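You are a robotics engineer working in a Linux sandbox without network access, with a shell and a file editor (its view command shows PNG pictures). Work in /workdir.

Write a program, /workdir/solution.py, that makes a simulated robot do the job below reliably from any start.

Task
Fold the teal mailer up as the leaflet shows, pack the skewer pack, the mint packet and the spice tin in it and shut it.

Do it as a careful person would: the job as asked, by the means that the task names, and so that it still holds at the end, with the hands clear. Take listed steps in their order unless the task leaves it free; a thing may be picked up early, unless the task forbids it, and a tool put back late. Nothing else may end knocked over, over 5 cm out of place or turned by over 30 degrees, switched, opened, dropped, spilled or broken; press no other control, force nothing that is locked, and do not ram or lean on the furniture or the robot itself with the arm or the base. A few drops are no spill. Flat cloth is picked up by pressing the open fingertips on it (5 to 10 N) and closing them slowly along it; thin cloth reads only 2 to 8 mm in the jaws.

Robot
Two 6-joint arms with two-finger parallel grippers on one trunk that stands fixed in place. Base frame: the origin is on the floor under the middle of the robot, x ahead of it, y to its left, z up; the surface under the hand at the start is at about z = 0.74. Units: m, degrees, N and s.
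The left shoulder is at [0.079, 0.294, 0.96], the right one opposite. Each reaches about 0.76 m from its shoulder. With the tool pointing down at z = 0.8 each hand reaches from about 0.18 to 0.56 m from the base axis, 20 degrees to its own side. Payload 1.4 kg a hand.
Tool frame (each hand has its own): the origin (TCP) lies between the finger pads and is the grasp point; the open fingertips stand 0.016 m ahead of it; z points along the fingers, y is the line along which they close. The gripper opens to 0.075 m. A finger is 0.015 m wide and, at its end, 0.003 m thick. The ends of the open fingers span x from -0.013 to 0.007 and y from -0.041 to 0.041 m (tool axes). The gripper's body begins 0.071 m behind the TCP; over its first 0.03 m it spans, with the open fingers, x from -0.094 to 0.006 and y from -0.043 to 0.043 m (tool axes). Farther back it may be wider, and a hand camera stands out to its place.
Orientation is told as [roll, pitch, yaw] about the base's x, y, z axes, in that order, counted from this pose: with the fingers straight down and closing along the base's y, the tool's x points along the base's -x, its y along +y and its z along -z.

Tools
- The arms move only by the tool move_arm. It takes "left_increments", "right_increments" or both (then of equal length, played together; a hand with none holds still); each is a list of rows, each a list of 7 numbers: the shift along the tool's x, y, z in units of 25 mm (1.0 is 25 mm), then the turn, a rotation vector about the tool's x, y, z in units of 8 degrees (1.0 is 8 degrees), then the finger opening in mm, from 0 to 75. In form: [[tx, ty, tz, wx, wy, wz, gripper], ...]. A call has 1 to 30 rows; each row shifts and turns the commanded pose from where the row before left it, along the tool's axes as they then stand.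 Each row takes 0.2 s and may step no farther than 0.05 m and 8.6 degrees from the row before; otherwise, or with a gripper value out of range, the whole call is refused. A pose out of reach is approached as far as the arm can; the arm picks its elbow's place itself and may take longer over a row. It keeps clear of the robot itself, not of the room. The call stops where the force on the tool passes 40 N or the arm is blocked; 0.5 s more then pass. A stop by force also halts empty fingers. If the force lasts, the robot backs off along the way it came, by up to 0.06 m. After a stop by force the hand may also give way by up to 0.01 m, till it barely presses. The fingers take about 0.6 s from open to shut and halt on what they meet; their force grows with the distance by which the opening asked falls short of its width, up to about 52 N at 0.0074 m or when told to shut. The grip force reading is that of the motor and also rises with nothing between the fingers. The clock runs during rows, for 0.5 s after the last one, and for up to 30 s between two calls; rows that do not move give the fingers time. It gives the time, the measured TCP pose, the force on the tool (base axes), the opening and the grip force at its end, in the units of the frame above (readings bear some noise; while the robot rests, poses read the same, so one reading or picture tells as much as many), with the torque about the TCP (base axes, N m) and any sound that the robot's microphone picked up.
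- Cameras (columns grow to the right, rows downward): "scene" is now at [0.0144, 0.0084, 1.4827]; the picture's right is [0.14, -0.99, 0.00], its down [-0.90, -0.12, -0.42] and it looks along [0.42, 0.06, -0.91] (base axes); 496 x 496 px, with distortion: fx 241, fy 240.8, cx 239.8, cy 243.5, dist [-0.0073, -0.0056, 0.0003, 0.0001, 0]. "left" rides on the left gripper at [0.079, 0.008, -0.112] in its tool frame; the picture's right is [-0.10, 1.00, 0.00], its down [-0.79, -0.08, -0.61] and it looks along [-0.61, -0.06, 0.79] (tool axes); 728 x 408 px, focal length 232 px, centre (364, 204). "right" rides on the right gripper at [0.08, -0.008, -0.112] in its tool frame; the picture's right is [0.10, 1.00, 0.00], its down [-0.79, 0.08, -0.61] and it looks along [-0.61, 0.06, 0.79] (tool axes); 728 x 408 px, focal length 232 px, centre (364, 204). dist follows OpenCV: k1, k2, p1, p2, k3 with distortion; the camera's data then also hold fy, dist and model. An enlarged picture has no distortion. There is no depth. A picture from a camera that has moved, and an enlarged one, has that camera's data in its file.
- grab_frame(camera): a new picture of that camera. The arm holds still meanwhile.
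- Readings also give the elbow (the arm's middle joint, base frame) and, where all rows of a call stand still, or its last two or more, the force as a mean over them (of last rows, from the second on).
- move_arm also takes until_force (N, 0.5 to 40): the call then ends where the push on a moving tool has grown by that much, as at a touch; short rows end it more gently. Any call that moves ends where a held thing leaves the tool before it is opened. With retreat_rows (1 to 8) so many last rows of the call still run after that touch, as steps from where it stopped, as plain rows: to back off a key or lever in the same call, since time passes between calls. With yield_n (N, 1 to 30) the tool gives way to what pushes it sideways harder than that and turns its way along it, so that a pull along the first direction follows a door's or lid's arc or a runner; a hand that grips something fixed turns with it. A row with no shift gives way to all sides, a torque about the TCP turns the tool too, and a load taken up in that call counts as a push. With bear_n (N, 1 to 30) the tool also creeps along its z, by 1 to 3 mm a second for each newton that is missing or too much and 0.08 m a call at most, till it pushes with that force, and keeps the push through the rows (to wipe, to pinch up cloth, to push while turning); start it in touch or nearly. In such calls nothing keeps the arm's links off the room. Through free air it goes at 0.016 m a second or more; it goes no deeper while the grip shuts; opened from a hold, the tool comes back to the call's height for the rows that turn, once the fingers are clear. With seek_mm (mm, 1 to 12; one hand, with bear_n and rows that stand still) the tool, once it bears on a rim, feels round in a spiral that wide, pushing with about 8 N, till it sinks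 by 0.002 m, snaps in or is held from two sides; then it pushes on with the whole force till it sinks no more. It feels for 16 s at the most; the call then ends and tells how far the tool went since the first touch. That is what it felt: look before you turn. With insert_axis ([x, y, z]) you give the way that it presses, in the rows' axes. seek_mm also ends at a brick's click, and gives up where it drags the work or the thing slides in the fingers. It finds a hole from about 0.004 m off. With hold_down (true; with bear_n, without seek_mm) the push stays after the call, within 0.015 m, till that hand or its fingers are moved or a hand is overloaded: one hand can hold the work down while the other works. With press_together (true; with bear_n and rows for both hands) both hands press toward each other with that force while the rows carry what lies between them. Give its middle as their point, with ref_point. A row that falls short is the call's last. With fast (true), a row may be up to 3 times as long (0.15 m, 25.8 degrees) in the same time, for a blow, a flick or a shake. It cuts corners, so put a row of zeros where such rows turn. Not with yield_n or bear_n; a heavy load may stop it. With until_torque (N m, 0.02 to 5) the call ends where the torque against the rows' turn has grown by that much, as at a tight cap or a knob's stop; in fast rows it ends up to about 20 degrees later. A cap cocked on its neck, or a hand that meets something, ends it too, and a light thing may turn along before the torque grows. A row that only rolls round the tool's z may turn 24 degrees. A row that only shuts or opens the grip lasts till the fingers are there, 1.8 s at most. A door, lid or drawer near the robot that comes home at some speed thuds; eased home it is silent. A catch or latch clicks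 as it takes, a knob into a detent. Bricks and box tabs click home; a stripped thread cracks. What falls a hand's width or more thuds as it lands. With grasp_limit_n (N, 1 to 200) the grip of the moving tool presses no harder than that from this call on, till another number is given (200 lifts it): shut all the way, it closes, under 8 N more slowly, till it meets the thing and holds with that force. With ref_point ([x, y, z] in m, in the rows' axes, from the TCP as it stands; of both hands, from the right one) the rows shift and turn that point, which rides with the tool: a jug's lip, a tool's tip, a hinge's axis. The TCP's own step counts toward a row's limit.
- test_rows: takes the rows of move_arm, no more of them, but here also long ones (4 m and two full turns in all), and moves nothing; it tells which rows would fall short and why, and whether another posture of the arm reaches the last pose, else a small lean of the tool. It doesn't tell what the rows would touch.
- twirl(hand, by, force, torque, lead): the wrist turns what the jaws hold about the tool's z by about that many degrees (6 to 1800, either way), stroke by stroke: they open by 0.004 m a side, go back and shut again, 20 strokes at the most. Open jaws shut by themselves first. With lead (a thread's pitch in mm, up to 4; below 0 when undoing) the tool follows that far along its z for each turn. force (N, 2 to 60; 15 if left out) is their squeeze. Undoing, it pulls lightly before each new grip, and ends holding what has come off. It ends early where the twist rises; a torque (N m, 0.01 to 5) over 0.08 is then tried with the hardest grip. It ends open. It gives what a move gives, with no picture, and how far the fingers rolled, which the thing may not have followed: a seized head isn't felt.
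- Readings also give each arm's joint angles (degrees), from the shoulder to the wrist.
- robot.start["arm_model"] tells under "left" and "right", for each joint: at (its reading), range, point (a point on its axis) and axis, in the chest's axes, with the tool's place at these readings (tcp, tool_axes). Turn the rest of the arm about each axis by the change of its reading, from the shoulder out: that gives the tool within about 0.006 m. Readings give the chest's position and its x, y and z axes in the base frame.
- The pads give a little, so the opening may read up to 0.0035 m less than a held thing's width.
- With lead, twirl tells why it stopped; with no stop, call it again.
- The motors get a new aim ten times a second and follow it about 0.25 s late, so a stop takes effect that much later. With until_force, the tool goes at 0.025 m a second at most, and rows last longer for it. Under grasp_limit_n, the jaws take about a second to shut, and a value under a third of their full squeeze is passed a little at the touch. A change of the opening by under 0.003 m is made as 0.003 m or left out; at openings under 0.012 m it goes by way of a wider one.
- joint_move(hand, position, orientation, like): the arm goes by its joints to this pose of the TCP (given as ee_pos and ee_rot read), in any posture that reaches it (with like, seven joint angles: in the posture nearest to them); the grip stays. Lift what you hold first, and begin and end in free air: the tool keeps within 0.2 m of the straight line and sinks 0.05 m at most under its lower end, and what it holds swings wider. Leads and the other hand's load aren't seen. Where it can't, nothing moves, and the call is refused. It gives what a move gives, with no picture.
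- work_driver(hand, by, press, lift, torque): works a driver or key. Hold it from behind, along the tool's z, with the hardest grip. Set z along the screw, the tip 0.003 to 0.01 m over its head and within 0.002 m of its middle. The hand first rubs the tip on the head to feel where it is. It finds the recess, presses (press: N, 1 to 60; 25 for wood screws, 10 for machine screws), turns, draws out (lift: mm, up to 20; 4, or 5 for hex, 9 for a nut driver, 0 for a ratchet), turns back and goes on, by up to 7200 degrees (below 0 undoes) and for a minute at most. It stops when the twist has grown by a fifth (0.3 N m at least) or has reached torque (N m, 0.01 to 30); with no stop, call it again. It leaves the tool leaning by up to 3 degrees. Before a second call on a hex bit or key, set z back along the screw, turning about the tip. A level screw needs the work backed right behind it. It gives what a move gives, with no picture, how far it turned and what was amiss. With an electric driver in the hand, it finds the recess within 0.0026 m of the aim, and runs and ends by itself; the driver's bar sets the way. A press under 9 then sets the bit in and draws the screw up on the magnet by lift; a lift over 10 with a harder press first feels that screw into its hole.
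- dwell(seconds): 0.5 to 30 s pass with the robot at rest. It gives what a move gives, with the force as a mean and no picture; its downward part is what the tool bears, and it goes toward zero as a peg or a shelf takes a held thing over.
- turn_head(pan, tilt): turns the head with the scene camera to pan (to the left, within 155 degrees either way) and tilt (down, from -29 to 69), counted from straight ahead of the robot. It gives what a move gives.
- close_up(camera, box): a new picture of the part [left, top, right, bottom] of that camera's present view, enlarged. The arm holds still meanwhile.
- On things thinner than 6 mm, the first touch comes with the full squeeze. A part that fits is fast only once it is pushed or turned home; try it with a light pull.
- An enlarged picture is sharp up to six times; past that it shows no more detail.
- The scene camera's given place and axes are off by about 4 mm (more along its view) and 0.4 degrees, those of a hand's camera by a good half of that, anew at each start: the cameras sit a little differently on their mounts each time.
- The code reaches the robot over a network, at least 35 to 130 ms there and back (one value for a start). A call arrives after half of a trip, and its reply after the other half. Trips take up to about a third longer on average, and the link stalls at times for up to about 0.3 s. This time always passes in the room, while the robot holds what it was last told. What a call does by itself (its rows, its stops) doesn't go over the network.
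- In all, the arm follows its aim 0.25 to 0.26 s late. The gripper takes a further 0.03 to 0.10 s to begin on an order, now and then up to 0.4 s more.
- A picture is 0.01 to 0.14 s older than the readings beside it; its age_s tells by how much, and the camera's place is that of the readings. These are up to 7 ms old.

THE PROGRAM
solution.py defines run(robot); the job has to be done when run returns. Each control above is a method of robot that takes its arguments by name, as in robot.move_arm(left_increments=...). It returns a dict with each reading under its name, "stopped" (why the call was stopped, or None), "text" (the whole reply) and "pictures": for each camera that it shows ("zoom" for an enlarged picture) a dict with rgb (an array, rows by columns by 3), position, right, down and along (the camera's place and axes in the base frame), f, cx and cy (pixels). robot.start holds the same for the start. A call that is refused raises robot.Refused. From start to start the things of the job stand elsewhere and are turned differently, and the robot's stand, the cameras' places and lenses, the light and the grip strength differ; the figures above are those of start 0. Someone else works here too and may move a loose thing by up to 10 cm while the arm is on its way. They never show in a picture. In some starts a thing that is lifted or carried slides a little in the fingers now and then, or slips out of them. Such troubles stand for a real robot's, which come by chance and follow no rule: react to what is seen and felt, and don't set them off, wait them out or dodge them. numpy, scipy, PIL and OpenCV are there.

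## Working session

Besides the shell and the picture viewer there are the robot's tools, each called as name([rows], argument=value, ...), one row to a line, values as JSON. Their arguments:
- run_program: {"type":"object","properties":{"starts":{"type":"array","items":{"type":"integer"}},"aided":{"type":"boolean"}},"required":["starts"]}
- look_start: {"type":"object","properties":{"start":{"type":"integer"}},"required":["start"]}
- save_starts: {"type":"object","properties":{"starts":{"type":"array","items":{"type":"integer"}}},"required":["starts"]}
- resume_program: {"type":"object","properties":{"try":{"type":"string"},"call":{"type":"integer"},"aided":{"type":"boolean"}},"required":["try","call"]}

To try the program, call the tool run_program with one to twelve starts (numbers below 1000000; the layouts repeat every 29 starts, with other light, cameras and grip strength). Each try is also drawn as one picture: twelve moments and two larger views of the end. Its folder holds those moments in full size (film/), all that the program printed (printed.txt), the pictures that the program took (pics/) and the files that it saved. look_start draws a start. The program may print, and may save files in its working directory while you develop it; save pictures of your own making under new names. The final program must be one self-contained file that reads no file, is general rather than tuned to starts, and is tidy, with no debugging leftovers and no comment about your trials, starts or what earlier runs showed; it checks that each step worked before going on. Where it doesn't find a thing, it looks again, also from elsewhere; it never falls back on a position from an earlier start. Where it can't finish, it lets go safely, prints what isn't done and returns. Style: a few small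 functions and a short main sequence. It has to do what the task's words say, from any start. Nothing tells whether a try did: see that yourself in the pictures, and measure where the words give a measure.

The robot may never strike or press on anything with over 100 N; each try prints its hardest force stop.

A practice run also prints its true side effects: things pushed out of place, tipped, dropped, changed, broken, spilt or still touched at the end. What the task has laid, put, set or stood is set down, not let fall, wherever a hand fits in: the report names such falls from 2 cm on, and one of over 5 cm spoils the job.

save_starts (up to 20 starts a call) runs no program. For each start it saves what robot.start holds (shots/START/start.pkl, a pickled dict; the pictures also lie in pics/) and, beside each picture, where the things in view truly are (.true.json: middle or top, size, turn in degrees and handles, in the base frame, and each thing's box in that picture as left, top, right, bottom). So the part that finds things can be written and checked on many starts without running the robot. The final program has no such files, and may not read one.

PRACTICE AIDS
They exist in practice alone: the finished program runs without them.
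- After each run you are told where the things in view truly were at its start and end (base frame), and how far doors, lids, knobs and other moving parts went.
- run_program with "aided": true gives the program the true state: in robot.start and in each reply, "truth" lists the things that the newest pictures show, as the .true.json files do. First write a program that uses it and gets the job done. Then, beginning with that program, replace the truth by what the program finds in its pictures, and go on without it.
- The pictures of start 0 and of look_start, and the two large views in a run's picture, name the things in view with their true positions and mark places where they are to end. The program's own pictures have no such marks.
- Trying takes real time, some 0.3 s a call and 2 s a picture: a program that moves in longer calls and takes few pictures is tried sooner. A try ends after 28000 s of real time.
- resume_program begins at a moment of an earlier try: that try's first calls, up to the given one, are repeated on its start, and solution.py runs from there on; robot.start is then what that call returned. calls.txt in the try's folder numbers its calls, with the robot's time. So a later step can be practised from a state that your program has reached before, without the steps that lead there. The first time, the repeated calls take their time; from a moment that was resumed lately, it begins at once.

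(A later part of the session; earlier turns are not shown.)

```bash
cd /workdir && cat src/4_vision.py src/5_job.py src/6_prepare.py
```

```text
# ---------------------------------------------------------------- pictures

CELL = 4.0
CHART = np.stack(np.meshgrid(np.arange(100, 900, CELL), np.arange(-760, 760, CELL), TABLE, indexing='ij'), -1)[:, :, 0]


def cells(points):
    """(column, row) of points on the chart of the table."""
    return ((np.asarray(points)[..., :2] - CHART[0, 0, :2]) / CELL)[..., ::-1]


def stencil(polygons):
    chart = np.zeros(CHART.shape[:2], np.uint8)
    for polygon in polygons:
        cv2.fillPoly(chart, [np.int32(8 * cells(polygon))], 1, shift=3)
    return chart


def sample(image, pixels):
    pixels = np.float32(pixels).reshape(-1, np.shape(pixels)[-2], 2)
    return cv2.remap(np.float32(image), pixels[..., 0], pixels[..., 1], cv2.INTER_LINEAR).squeeze()


class View:
    """A picture, its camera, and the edges in it where teal meets wood or the brown cut edge of the card."""

    def __init__(self, picture):
        axes = np.array([picture['right'], picture['down'], picture['along']]).T
        self.camera = frame(1000 * np.array(picture['position']), turning(turn_of(axes)))
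        self.focal, self.centre = picture['f'], np.array([picture['cx'], picture['cy']]) - 0.5
        self.size = picture['rgb'].shape[1::-1]
        red, green, blue = np.moveaxis(np.log(cv2.GaussianBlur(np.float32(picture['rgb']), (0, 0), 0.7) + 8), -1, 0)
        self.redness, self.yellowness, self.tealness = red - green, green - blue, blue - red
        self.teal = (self.tealness > 0.22) & (self.redness < -0.15)
        self.wood = (self.yellowness > 0.22) & (self.redness > 0.08)
        self.edges, self.normals = np.hsplit(np.vstack([self.find_edges(np.float32(picture['rgb']) @ [1, 0, -1]), self.find_cuts()]), 2)

    def find_edges(self, warmth):
        """Points where teal meets something warm, with their outward normals."""
        face = np.uint8(self.teal)
        rows, columns = np.nonzero(face > cv2.erode(face, cv2.getStructuringElement(cv2.MORPH_CROSS, (3, 3))))
        rows, columns = np.r_[0, 0, rows], np.r_[0, 0, columns]
        slope = np.stack(np.gradient(cv2.GaussianBlur(self.tealness, (0, 0), 1.2))[::-1], -1)[rows, columns]
        edges, normals = np.c_[columns, rows], -slope / (np.linalg.norm(slope, axis=1, keepdims=True) + 1e-6)
        warm = np.min([sample(self.tealness, edges + out * normals) for out in (1.8, 3.3)], 0) < -0.3
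        warm &= sample(self.tealness, edges + 5 * normals) < 0.1
        outs = np.arange(-1.25, 4, 0.5)
        rise = np.diff([sample(warmth, edges + out * normals) for out in outs], axis=0).clip(0.01) ** 2
        edges = edges + normals * ((outs[1:] - 0.25) @ rise / rise.sum(0))[:, None]
        return np.c_[edges, normals][warm]

    def find_cuts(self):
        """Both flanks of the thin brown lines that the card's cut edges draw on teal."""
        dy, dx = np.gradient(cv2.GaussianBlur(self.tealness, (0, 0), 1.5))
        (dyy, dxy), dxx = np.gradient(dy), np.gradient(dx, axis=1)
        across = np.arctan2(*(cv2.GaussianBlur(part, (0, 0), 2) for part in (2 * dxy, dxx - dyy))) / 2
        bend = (dxx + dyy) / 2 + np.hypot((dxx - dyy) / 2, dxy)
        off = -(dx * np.cos(across) + dy * np.sin(across)) / np.maximum(bend, 0.025)
        found = (bend > 0.025) & (np.abs(off) < 0.5)
        found[0, :2] = True
        normals = np.c_[np.cos(across[found]), np.sin(across[found])]
        middles = np.argwhere(found)[:, ::-1] + off[found, None] * normals
        flanks = np.min([sample(self.tealness, middles + out * normals) for out in (-4.5, 4.5)], 0)
        cut = flanks > np.maximum(0.2, sample(self.tealness, middles) + 0.2)
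        return np.vstack([np.c_[middles - way * self.focal / 560, way][cut] for way in (normals, -normals)])

    def pixels(self, points):
        seen = seen_from(self.camera, points)
        return self.centre + self.focal * seen[..., :2] / np.maximum(seen[..., 2:], 1)

    def ground(self, points, height=0.0):
        """Where the sight lines through points meet the level `height` over the table."""
        eye = self.camera[:3, 3]
        return eye + (points - eye) * (TABLE + height - eye[2]) / (points[..., 2:] - eye[2])

    def spots(self, pixels, height=0.0):
        return self.ground(carry(self.camera, np.c_[pixels - self.centre, np.full(len(pixels), self.focal)]), height)

    def chart(self, image):
        return sample(image, self.pixels(CHART))


def match(view, box, gate):
    """Pair the picture's edge points with rim points of the mailer that lie within `gate` pixels and run alike.

    Gives the rim points' numbers, the edge points, the rims' normals and each pair's weight."""
    eye = view.camera[:3, 3]
    shown = np.flatnonzero(box.rims_in_sight(eye))
    rim, inside = view.pixels(box.rims(eye)[shown]), view.pixels(box.rims(eye, 1.0)[shown])
    normals = (view.pixels(box.rims(eye, 0, 1.0)[shown]) - rim)[:, ::-1] * [1, -1]
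    normals *= np.sign((normals * (rim - inside)).sum(1, keepdims=True)) / (np.linalg.norm(normals, axis=1, keepdims=True) + 1e-9)
    reach = gate + 3
    far, nearest = cKDTree(np.c_[rim, reach * normals]).query(np.c_[view.edges, reach * view.normals], distance_upper_bound=reach)
    nearest, edges = nearest[np.isfinite(far)], view.edges[np.isfinite(far)]
    miss = ((rim[nearest] - edges) * normals[nearest]).sum(1)
    return shown[nearest], edges, normals[nearest], 1 / (1 + (2.5 * miss / gate) ** 2)


def explained(view, box, gate=3):
    return match(view, box, gate)[3].sum()


def share_seen(view, box):
    """The share of the mailer's rims in sight that the picture shows."""
    rims, _, _, weight = match(view, box, 3)
    return len(set(rims[weight > 0.4])) / box.rims_in_sight(view.camera[:3, 3]).sum()


def likeness(view, box):
    """The edges that the mailer explains, less the wood inside its outline and the teal outside it."""
    shape = np.zeros(view.teal.shape, np.uint8)
    for name in PANELS:
        cv2.fillPoly(shape, [np.int32(8 * view.pixels(box.corners(name)))], 1, shift=3)
    return explained(view, box) - np.count_nonzero(np.where(shape, view.wood, view.teal)) / 8


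def align(view, state, guess, spread, gates):
    """Fit numbers to the picture's edges. state(numbers) places the view's camera and gives the mailer.

    Gives the numbers and their covariance."""
    numbers, spread = np.array(guess, float), np.array(spread, float)
    for gate in gates:
        rims, edges, normals, weight = match(view, state(numbers), gate)

        def misses(trial):
            points = state(trial).rims(view.camera[:3, 3])[rims]
            return ((view.pixels(points) - edges) * normals).sum(1)

        now, weight = misses(numbers), weight / gate ** 2
        slopes = np.array([misses(numbers + change) - now for change in np.diag(spread / 1000)]) * 1000
        covariance = np.linalg.inv(slopes * weight @ slopes.T + np.eye(len(spread)))
        numbers -= spread * (covariance @ (slopes * weight @ now + (numbers - guess) / spread))
    state(numbers)
    return numbers, covariance * np.outer(spread, spread)


def rough_place(view, box, turns):
    """The place at which the mailer's outline covers most teal and least wood."""
    score, found = np.pad(view.chart(1.0 * view.teal - view.wood), 80), []
    for turn in turns:
        trial = box.moved(box.place + [0, 0, turn])
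        shape = np.float32(stencil([view.ground(trial.corners(name)) for name in PANELS]))
        _, best, _, (column, row) = cv2.minMaxLoc(cv2.matchTemplate(score, shape, cv2.TM_CCORR))
        found.append((best, *(trial.place + [CELL * (row - 80), CELL * (column - 80), 0])))
    return box.moved(max(found)[1:])


def fit_mailer(view, box, loose):
    """Fit the mailer's place, and the angles of the `loose` panels, each within about the degrees given."""
    def state(numbers):
        return box.moved(numbers[:3]).bent(dict(zip(loose, numbers[3:])))

    numbers, spread = np.r_[box.place, [box.angles[name] for name in loose]], np.r_[20, 20, 8, list(loose.values())]
    numbers = align(view, state, numbers, np.r_[spread[:3], np.minimum(spread[3:], 1)], (12, 8, 5))[0]
    for i in np.flatnonzero(spread[3:] > 3) + 3:
        changes = np.arange(0, 2 * spread[i], 2.5)
        trials = [(explained(view, state(numbers + change * np.eye(len(numbers))[i]), 5) - 4 * (change / spread[i]) ** 2, change)
                  for change in np.r_[changes, -changes[1:]]]
        numbers[i] += max(trials)[1]
    return state(align(view, state, numbers, np.minimum(spread, 4), (5, 3, 2, 2))[0])


def find_mailer(view, box, loose, turns=range(-30, 31, 6)):
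    """The mailer as the view shows it, be it where it was or elsewhere."""
    found, other = fit_mailer(view, box, loose), rough_place(view, box, turns)
    if (np.abs(other.place - found.place) > [12, 12, 6]).any():
        other = fit_mailer(view, other, loose)
        found = other if explained(view, other) > 1.1 * explained(view, found) else found
    return found.moved([*found.place[:2], wrapped(found.place[2])])


def sight_camera(view, box, guess, spread=(20, 20, 20, 0.1, 0.1, 0.1), gates=(60, 45, 30, 20, 12, 8, 5, 3, 2, 2)):
    """The pose from which a camera truly sees the mailer, and its covariance (in the camera's axes)."""
    def state(six):
        view.camera = guess @ nudge(six)
        return box

    covariance = align(view, state, np.zeros(6), spread, gates)[1]
    return view.camera, covariance


def calibrate(arm, box, shots):
    """Find an arm's errors, and its camera's place on the hand, from (joints, view) shots of the flat blank."""
    mount = np.linalg.inv(arm.forward(shots[0][0])[0]) @ shots[0][1].camera
    spread, unsteady = np.repeat([0.06, 0.06, 15, 2.5, 0.005], 3), np.diag(np.repeat([1.2, 0.004], 3) ** 2)

    def cameras(numbers):
        return [arm.truly(joints, numbers[:9]) @ mount @ nudge(numbers[9:]) for joints, _ in shots]

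    def misses(numbers):
        return np.concatenate([np.linalg.solve(np.linalg.cholesky(covariance + unsteady), np.concatenate(step_between(seen, camera)))
                               for (seen, covariance), camera in zip(sights, cameras(numbers))] + [numbers / spread])

    numbers = np.r_[arm.errors, np.zeros(6)]
    for _ in range(2):
        sights = [sight_camera(view, box, camera) for (_, view), camera in zip(shots, cameras(numbers))]
        fit = least_squares(misses, numbers, x_scale=spread, loss='cauchy', f_scale=2.5, max_nfev=25)
        numbers = fit.x
    expect(np.median(np.abs(fit.fun)) < 1.2, f'the {arm.name} camera gives no steady sight of the blank')
    arm.errors, arm.mount = numbers[:9], mount @ nudge(numbers[9:])


def table_top(view, box):
    """The free part of the table, on the chart, and the x of its near edge."""
    coloured = np.uint8(view.chart((view.yellowness > 0.22) | (view.redness > 0.3) | view.teal) > 0.5)
    solid = cv2.morphologyEx(cv2.morphologyEx(coloured, cv2.MORPH_CLOSE, np.ones((3, 3))), cv2.MORPH_OPEN, np.ones((15, 15)))
    patches = cv2.connectedComponents(solid)[1]
    top = binary_fill_holes(patches == np.median(patches[stencil([box.corners('back')]) > 0]))
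    edge = np.median(CHART[top.argmax(0)[top.any(0)], 0, 0]) + 8
    return (cv2.morphologyEx(np.uint8(top), cv2.MORPH_CLOSE, np.ones((21, 21))) > 0) & (CHART[..., 0] > edge), edge


GOODS = {'skewer pack': (158, 36, 16), 'mint packet': (95, 52, 16), 'spice tin': (85, 55, 17)}  # in the order of packing
HIDDEN = 215  # nearer than this, the robot's own body may hide part of a thing


def patches_of(view, name):
    """The solid patches of a picture that have the colour of one of the goods."""
    mask = {'skewer pack': (view.yellowness > 0.6) & (view.redness > 0.1) & (view.redness < 0.43),
            'mint packet': (view.yellowness > 0.24) & (view.redness < 0.03),
            'spice tin': view.redness > 0.43}[name]
    mask = cv2.morphologyEx(np.uint8(mask), cv2.MORPH_OPEN, np.ones((3, 3)))
    mask = np.uint8(binary_fill_holes(cv2.morphologyEx(mask, cv2.MORPH_CLOSE, np.ones((7, 7)))))
    return cv2.morphologyEx(mask, cv2.MORPH_OPEN, cv2.getStructuringElement(cv2.MORPH_ELLIPSE, (1 + 2 * int(view.focal / 110),) * 2))


def outline_of(name, place, margin=0):
    half = np.array(GOODS[name][:2]) / 2 + margin
    return carry(frame([*place[:2], 0], turning(np.radians(place[2]) * UP)), [(*half * way, 0) for way in ((1, 1), (-1, 1), (-1, -1), (1, -1))])


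def find_good(view, name, height=0):
    """Places (x, y, heading) of patches that have the colour and size of one of the goods, lying `height` over the table."""
    length, width, thickness = GOODS[name]
    contours = cv2.findContours(patches_of(view, name), cv2.RETR_EXTERNAL, cv2.CHAIN_APPROX_NONE)[0]
    for contour in sorted(contours, key=cv2.contourArea, reverse=True):
        spots = view.spots(contour[:, 0], height + thickness / 2)[:, :2]
        centre, sides, heading = cv2.minAreaRect(np.float32(spots))
        least = (25, 20) if spots[:, 0].min() < HIDDEN else (length - 11, width - 11)
        if least[0] < max(sides) < length + 19 and least[1] < min(sides) < width + 19:
            yield np.array([*centre, heading + 90 * (sides[1] > sides[0])])


# ---------------------------------------------------------------- looking

LOOKS = [((300, 170, 200), (-20, 5, 0)), ((420, 150, 140), (-60, 25, 30)), ((410, 150, 140), (-90, 15, 0)),
         ((450, 220, 140), (0, 35, 0)), ((500, 150, 140), (-45, 45, -60)), ((420, 190, 140), (-65, 50, -90)),
         ((340, 150, 140), (-85, 50, -60)), ((430, 240, 110), (-90, 8, -90)), ((320, 190, 160), (-20, 15, -70)),
         ((330, 200, 140), (-40, 10, 75)), ((540, 200, 150), (-30, 40, 0)), ((480, 130, 110), (-80, 44, -20))]


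class Job(Rig):
    """The rig, and what it has last seen of the table, the mailer and the goods."""

    def __init__(self, robot):
        super().__init__(robot)
        self.box, self.goods, self.unpacked = None, {}, list(GOODS)
        self.scene, self.eye, self.table, self.edge = None, None, None, None

    def picture(self, camera):
        return View(self.call('grab_frame', camera=camera)['pictures'][camera])

    def zoom(self, points, margin):
        """A close-up of the scene round some points, with a margin in pixels."""
        pixels = self.scene.pixels(np.reshape(points, (-1, 3)))
        window = np.clip([pixels.min(0) - margin, pixels.max(0) + margin], 0, self.scene.size).astype(int)
        view = View(self.call('close_up', camera='scene', box=window.ravel().tolist())['pictures']['zoom'])
        view.camera = view.camera @ self.eye
        return view

    def overview(self):
        return self.zoom([(x, y, TABLE) for x in (200, 800) for y in (-620, 620)], 0)

    def close_view(self):
        return self.zoom(np.vstack([self.box.corners(name) for name in PANELS]), 15)

    def look(self, loose=(), guesses=({},)):
        """Find the mailer anew. Panels may be `loose` by so many degrees about their angles in the best of the guesses."""
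        loose = {**{name: 2 for name, angle in self.box.angles.items() if angle}, **dict(loose)}
        known = self.box
        for attempt in range(4):
            view, before = self.overview() if attempt == 2 else self.close_view(), self.box
            turns = range(-30, 31, 6) if attempt < 2 else range(-60, 61, 6)
            self.box = max((find_mailer(view, before.bent(guess), loose, turns) for guess in guesses), key=partial(likeness, view))
            if np.linalg.norm(self.box.place[:2] - before.place[:2]) < 30 and share_seen(view, self.box) > 0.35:
                return self.box
        self.box = known
        raise Trouble('the mailer is not to be made out')

    def guess(self, loose, states):
        """Look, trying rows of angles for the loose panels."""
        return self.look(loose, [dict(zip(loose, state)) for state in states])

    def stand_back(self):
        """Swing both arms out of the scene camera's sight."""
        self.play({arm: arm.swing(np.radians([-68, 5, 100, 75, 90, 0])) for arm in self.arms})

    def stand_by(self):
        """Both hands to their waiting places beside the mailer."""
        self.play({arm: arm.route(self.box.hand((-40, 215 * arm.side, 140), sided(arm.side, -60, 42, -75)), width=0) for arm in self.arms})

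    def find(self, name):
        """Where one of the goods lies on the table: seen close, else in the whole scene, else by a hand's camera."""
        def views():
            if name in self.goods:
                yield self.zoom([*self.goods[name][:2], TABLE], 50)
            yield self.overview()
            self.stand_back()
            yield self.overview()
            for arm in self.arms:
                arm.go(tool(np.array([330, 380 * arm.side, 960]), *leaning(0, 0, 0)))
                yield self.from_hand(arm)
                self.stand_back()

        table = cv2.dilate(np.uint8(self.table), np.ones((21, 21)))
        for view in views():
            for place in find_good(view, name):
                if (table & stencil([outline_of(name, place)])).any():
                    self.goods[name] = place
                    return place
        self.goods.pop(name, None)
        raise Trouble(f'the {name} is not to be found')

    def from_hand(self, arm):
        self.wait(0.5)
        view = self.picture(arm.name)
        view.camera = arm.pose @ arm.mount
        return view


def survey(job):
    """Find the flat blank and the table, and with the blank's known size the scene camera's true distance."""
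    job.call('turn_head', pan=0, tilt=61)
    job.stand_back()
    job.scene, job.eye = job.picture('scene'), np.eye(4)
    job.box = find_mailer(job.overview(), Mailer([450, 0, 0]), {}, range(0, 360, 6))
    job.look()
    view = job.close_view()
    given = view.camera

    def state(numbers):
        view.camera = given @ nudge([0, 0, numbers[3], 0, 0, 0])
        return job.box.moved(numbers[:3])

    numbers = align(view, state, [*job.box.place, 0], [5, 5, 1, 6], (3, 2, 2))[0]
    job.box, job.eye = state(numbers), np.linalg.inv(given) @ view.camera
    job.table, job.edge = table_top(job.overview(), job.box)


def calibrate_arms(job):
    """Look at the blank with both hands' cameras from many poses, to learn where the hands truly are."""
    box, shots = job.look(), {arm: [] for arm in job.arms}
    for (x, y, height), lean in LOOKS:
        job.play({arm: arm.route(tool(np.array([x, arm.side * y, TABLE + height]), *leaning(*sided(arm.side, *lean))), width=75)
                  for arm in job.arms})
        job.wait(1)
        for arm in job.arms:
            shots[arm].append((arm.joints, job.picture(arm.name)))
    job.stand_back()
    expect(np.abs(job.look().place - box.place).max() < 2, 'the blank has been moved')
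    for arm in job.arms:
        calibrate(arm, box, shots[arm])


# ---------------------------------------------------------------- making room

HOME = np.array([432.0, 0.0, 0.0])  # where both hands work best on the mailer
HANDS_ROOM = [(-130, -330, 0), (-130, 330, 0), (80, 330, 0), (80, -330, 0)]


def footprint(*boxes, margin=0):
    shape = stencil([box.corners(name) for box in boxes for name in PANELS])
    return cv2.dilate(shape, np.ones((1 + 2 * int(margin / CELL),) * 2))


def clash(a, b):
    return np.count_nonzero(a & b)


def outward(arm, points):
    """How far from the arm's shoulder points lie, and in which direction."""
    way = np.asarray(points)[..., :2] - arm.pivots[0, :2]
    return np.linalg.norm(way, axis=-1), bearing(way.T).T


def slide(job, tracks):
    """Press fingertips on a flat thing and slide it slowly along with them; `tracks` gives each arm's points.

    The finger with the longer way to go presses harder."""
    poses, routes = {}, {}
    ways = {arm: np.linalg.norm(np.diff(track, axis=0), axis=1).sum() for arm, track in tracks.items()}
    for arm, track in tracks.items():
        far, heading = outward(arm, track)
        tilt = np.interp(far.max(), [440, 550, 700], [5, 22, 52])
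        lean = leaning(heading.mean(), tilt, 80 * arm.side * (tilt > 25 or len(tracks) == 1))
        points = np.vstack([np.linspace(a, b, 3, endpoint=False) for a, b in zip(track, track[1:])] + [track[-1]])
        poses[arm], arm.width = [tool(point, *lean) for point in points], 0
    job.play({arm: arm.swing(arm.solve(shifted(poses[arm][0], 110 * UP), NEUTRAL)) for arm in tracks})
    for arm in tracks:
        force = 4 + 5.5 * ways[arm] / max(ways.values())
        arm.press(poses[arm][0], force, 18)
        joints, routes[arm] = arm.aim, []
        for pose, ahead in zip(poses[arm], np.gradient([carry(pose, TIP) for pose in poses[arm]], axis=0)):
            joints = arm.solve(pose, joints)
            routes[arm].append((joints, 0, force * (0.55 * ahead / (np.linalg.norm(ahead) + 0.2) - UP)))
    with suppress(Trouble):  # a finger that drops off an edge can stop the arm
        job.play(routes)
    for arm in tracks:
        arm.lift()
    job.stand_back()


def parking_spot(job, name, arm, taken):
    """The nearest spot for one of the goods that is free and within the arm's easy reach."""
    place = job.goods[name]
    others = stencil([outline_of(other, where, 22) for other, where in job.goods.items() if other != name])
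    unfit, in_the_way = taken | others | ~job.table, others | footprint(job.box)

    def cost(spot):
        there = [*spot, place[2]]
        way = cv2.convexHull(np.float32([*outline_of(name, place), *outline_of(name, there)])[:, :2].copy())[:, 0]
        awkward = max(0, outward(arm, spot)[0] - 440, 265 - spot[0], 360 - np.hypot(spot[0], max(0, abs(spot[1]) - 280)))
        return (10 * clash(stencil([outline_of(name, there, 10)]), unfit) + 2 * clash(stencil([way]), in_the_way)
                + 10 * awkward + np.linalg.norm(spot - place[:2]))

    spots = [np.array([x, arm.side * y]) for x in range(280, 500, 15) for y in range(160, 620, 15)]
    best = min(spots, key=cost)
    return best if cost(best) < cost(place[:2]) - 120 else None


def park(job, name, taken):
    """Slide one of the goods off the taken part of the table and into reach; gives the arm on its side."""
    for _ in range(8):
        place = job.find(name)
        arm = job.left if place[1] > job.box.place[1] else job.right
        spot = parking_spot(job, name, arm, taken)
        if spot is None:
            return arm
        ends = [(*point, TABLE + GOODS[name][2] - 5) for point in (place[:2], spot)]
        slide(job, {arm: np.linspace(*ends, int(np.linalg.norm(spot - place[:2]) / 14) + 2)})
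    raise Trouble(f'the {name} does not go out of the way')


def obstacles(job):
    return (~job.table & (CHART[..., 0] > job.edge + 60)) | (CHART[..., 0] < 110)


def hindrance(job, place, margin):
    """How badly the blank lies there for folding: near obstacles, or with its front edge just at the table's."""
    box = Mailer(place)
    inside = box.point((-131.5, PRY_AT, 0))[0] - job.edge
    return 10 * clash(footprint(box, margin=margin), obstacles(job)) + 300 * (-6 - margin < inside < 14 + margin)


def flat_place(job):
    """Where the flat blank is to lie, with its lid away from the robot."""
    def cost(place):
        x, y, heading = place
        return hindrance(job, place, 12) + 3 * abs(x - 425 + y / 4) + y + 8 * abs(heading - y / 16)

    return np.array(min(product(range(385, 441, 5), range(0, 131, 10), range(0, 11, 2)), key=cost))


def way_to(job, place):
    """The blank at short steps from where it lies to `place`, on a bow that passes the obstacles."""
    start, end = job.box.point((62, 0, 0)), job.box.moved(place).point((62, 0, 0))
    turn, blocked = wrapped(place[2] - job.box.place[2]), obstacles(job)

    def way(bow):
        shares = np.linspace(0, 1, int(max(np.linalg.norm(end - start) / 10, abs(turn) / 3)) + 2)
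        centres = start + np.outer(shares, end - start) + np.outer(sin(180 * shares), bow)
        return [job.box.moved([*(centre - 62 * level(heading))[:2], heading])
                for centre, heading in zip(centres, job.box.place[2] + shares * turn)]

    return way(min(product((0, -35, -70), (0, 40, 80, 120), [0]),
                   key=lambda bow: 5 * clash(footprint(*way(bow), margin=8), blocked) + np.linalg.norm(bow)))


def free_card(box):
    """Points well inside the panels that lie flat, and well away from those that stand."""
    lying = [box.corners(name) for name in PANELS if box.corners(name)[:, 2].max() < TABLE + 14]
    standing = [box.corners(name) for name in PANELS if box.corners(name)[:, 2].max() >= TABLE + 14]
    free = cv2.erode(stencil(lying), np.ones((9, 9))) > cv2.dilate(stencil(standing), np.ones((33, 33)))
    points = np.array([*product(range(-115, 310, 20), range(-230, 231, 20), [CARD - 1])])
    return points[sample(free, cells(box.point(points))) > 0.5]


def longest_stroke(job, way):
    """Tracks of two fingertips, far apart, that slide the mailer as far as they can along a way."""
    contacts = free_card(way[0])
    tracks = np.array([box.point(contacts) for box in way])
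    room = CELL * sample(cv2.distanceTransform(np.uint8(~obstacles(job)), cv2.DIST_L2, 3), cells(tracks))
    far, heading = np.swapaxes([outward(arm, tracks) for arm in job.arms], 0, 1)
    fit = (230 < far) & (far < 600) & (np.abs(heading) < 50) & (tracks[..., 0] > max(295, job.edge + 30)) & (room > 60)
    apart = np.linalg.norm(contacts[:, None] - contacts, axis=2)
    fit = fit[0, :, :, None] & fit[1, :, None] & (tracks[:, :, None, 1] - tracks[:, None, :, 1] > 190) & (apart > 280)
    fit = np.logical_and.accumulate(fit)
    strain = (fit * np.maximum(far[0, :, :, None], far[1, :, None])).max(0)
    pair = np.unravel_index(np.argmax(fit.sum(0) + np.minimum(apart, 380) / 100 - np.maximum(strain - 440, 0) ** 2 / 1500), apart.shape)
    count = fit[:, pair[0], pair[1]].sum()
    expect(count > 1, 'the blank is out of reach')
    return {arm: tracks[:count, contact] for arm, contact in zip(job.arms, pair)}


def shove(job, way):
    """Slide the flat blank along a way, as far as one stroke goes."""
    tracks = longest_stroke(job, way)
    slide(job, tracks)
    job.box = way[int(0.7 * len(tracks[job.left]))]


def haul(job, way):
    """Pinch the standing front wall from above, and lead the mailer along a way by it."""
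    arm = job.left if way[0].place[1] > way[-1].place[1] else job.right
    poses = [box.pinching('front', (-112, 0), -25 * arm.side, arm.side) for box in way]
    arm.width = 40
    arm.play(arm.swing(arm.solve(shifted(drawn_back(poses[0], 60), [0, 90 * arm.side, 30]), NEUTRAL)))
    arm.go(drawn_back(poses[0], 60))
    arm.reach(drawn_back(poses[0], 26))
    arm.reach(poses[0], step=8)
    arm.pinch('front wall')
    arm.reach(*poses[1:], step=6)
    job.box = way[-1]
    arm.let_go()
    arm.go(shifted(arm.goal, [0, 90 * arm.side, 30]))
    job.stand_back()


def bring(job, place, good_enough):
    """Slide the goods aside and the mailer to a place."""
    job.stand_back()
    for _ in range(20):
        job.look()
        way = way_to(job, place)
        taken = footprint(*way[1:], margin=12) | stencil([box.point(HANDS_ROOM) for box in (way[-1], Mailer(HOME))])
        for name in job.unpacked:
            with suppress(Trouble):  # the card may hide it for now
                job.find(name)
        for name in list(job.goods):
            park(job, name, taken)
        if good_enough(job.look().place):
            return
        (haul if job.box.angles['front'] > 55 else shove)(job, way_to(job, place))
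    raise Trouble('the mailer does not go to its place')


def make_room(job):
    place = flat_place(job)
    bring(job, place, lambda now: (np.abs(now - place) < [10, 15, 3]).all() and hindrance(job, now, 4) <= hindrance(job, place, 12))


def centre(job):
    bring(job, HOME, lambda now: (np.abs(now - HOME) < [10, 14, 3]).all())


def get_ready(job, flat=False):
    """Bring the mailer back if it is off its place and the lid leaves room for that, and put the hands beside it."""
    place, slack, remedy = (flat_place(job), [22, 30, 7], make_room) if flat else (HOME, [18, 24, 6], centre)
    if (np.abs(job.box.place - place) > slack).any() and job.box.angles['lid'] < 20:
        remedy(job)
    job.stand_by()
```

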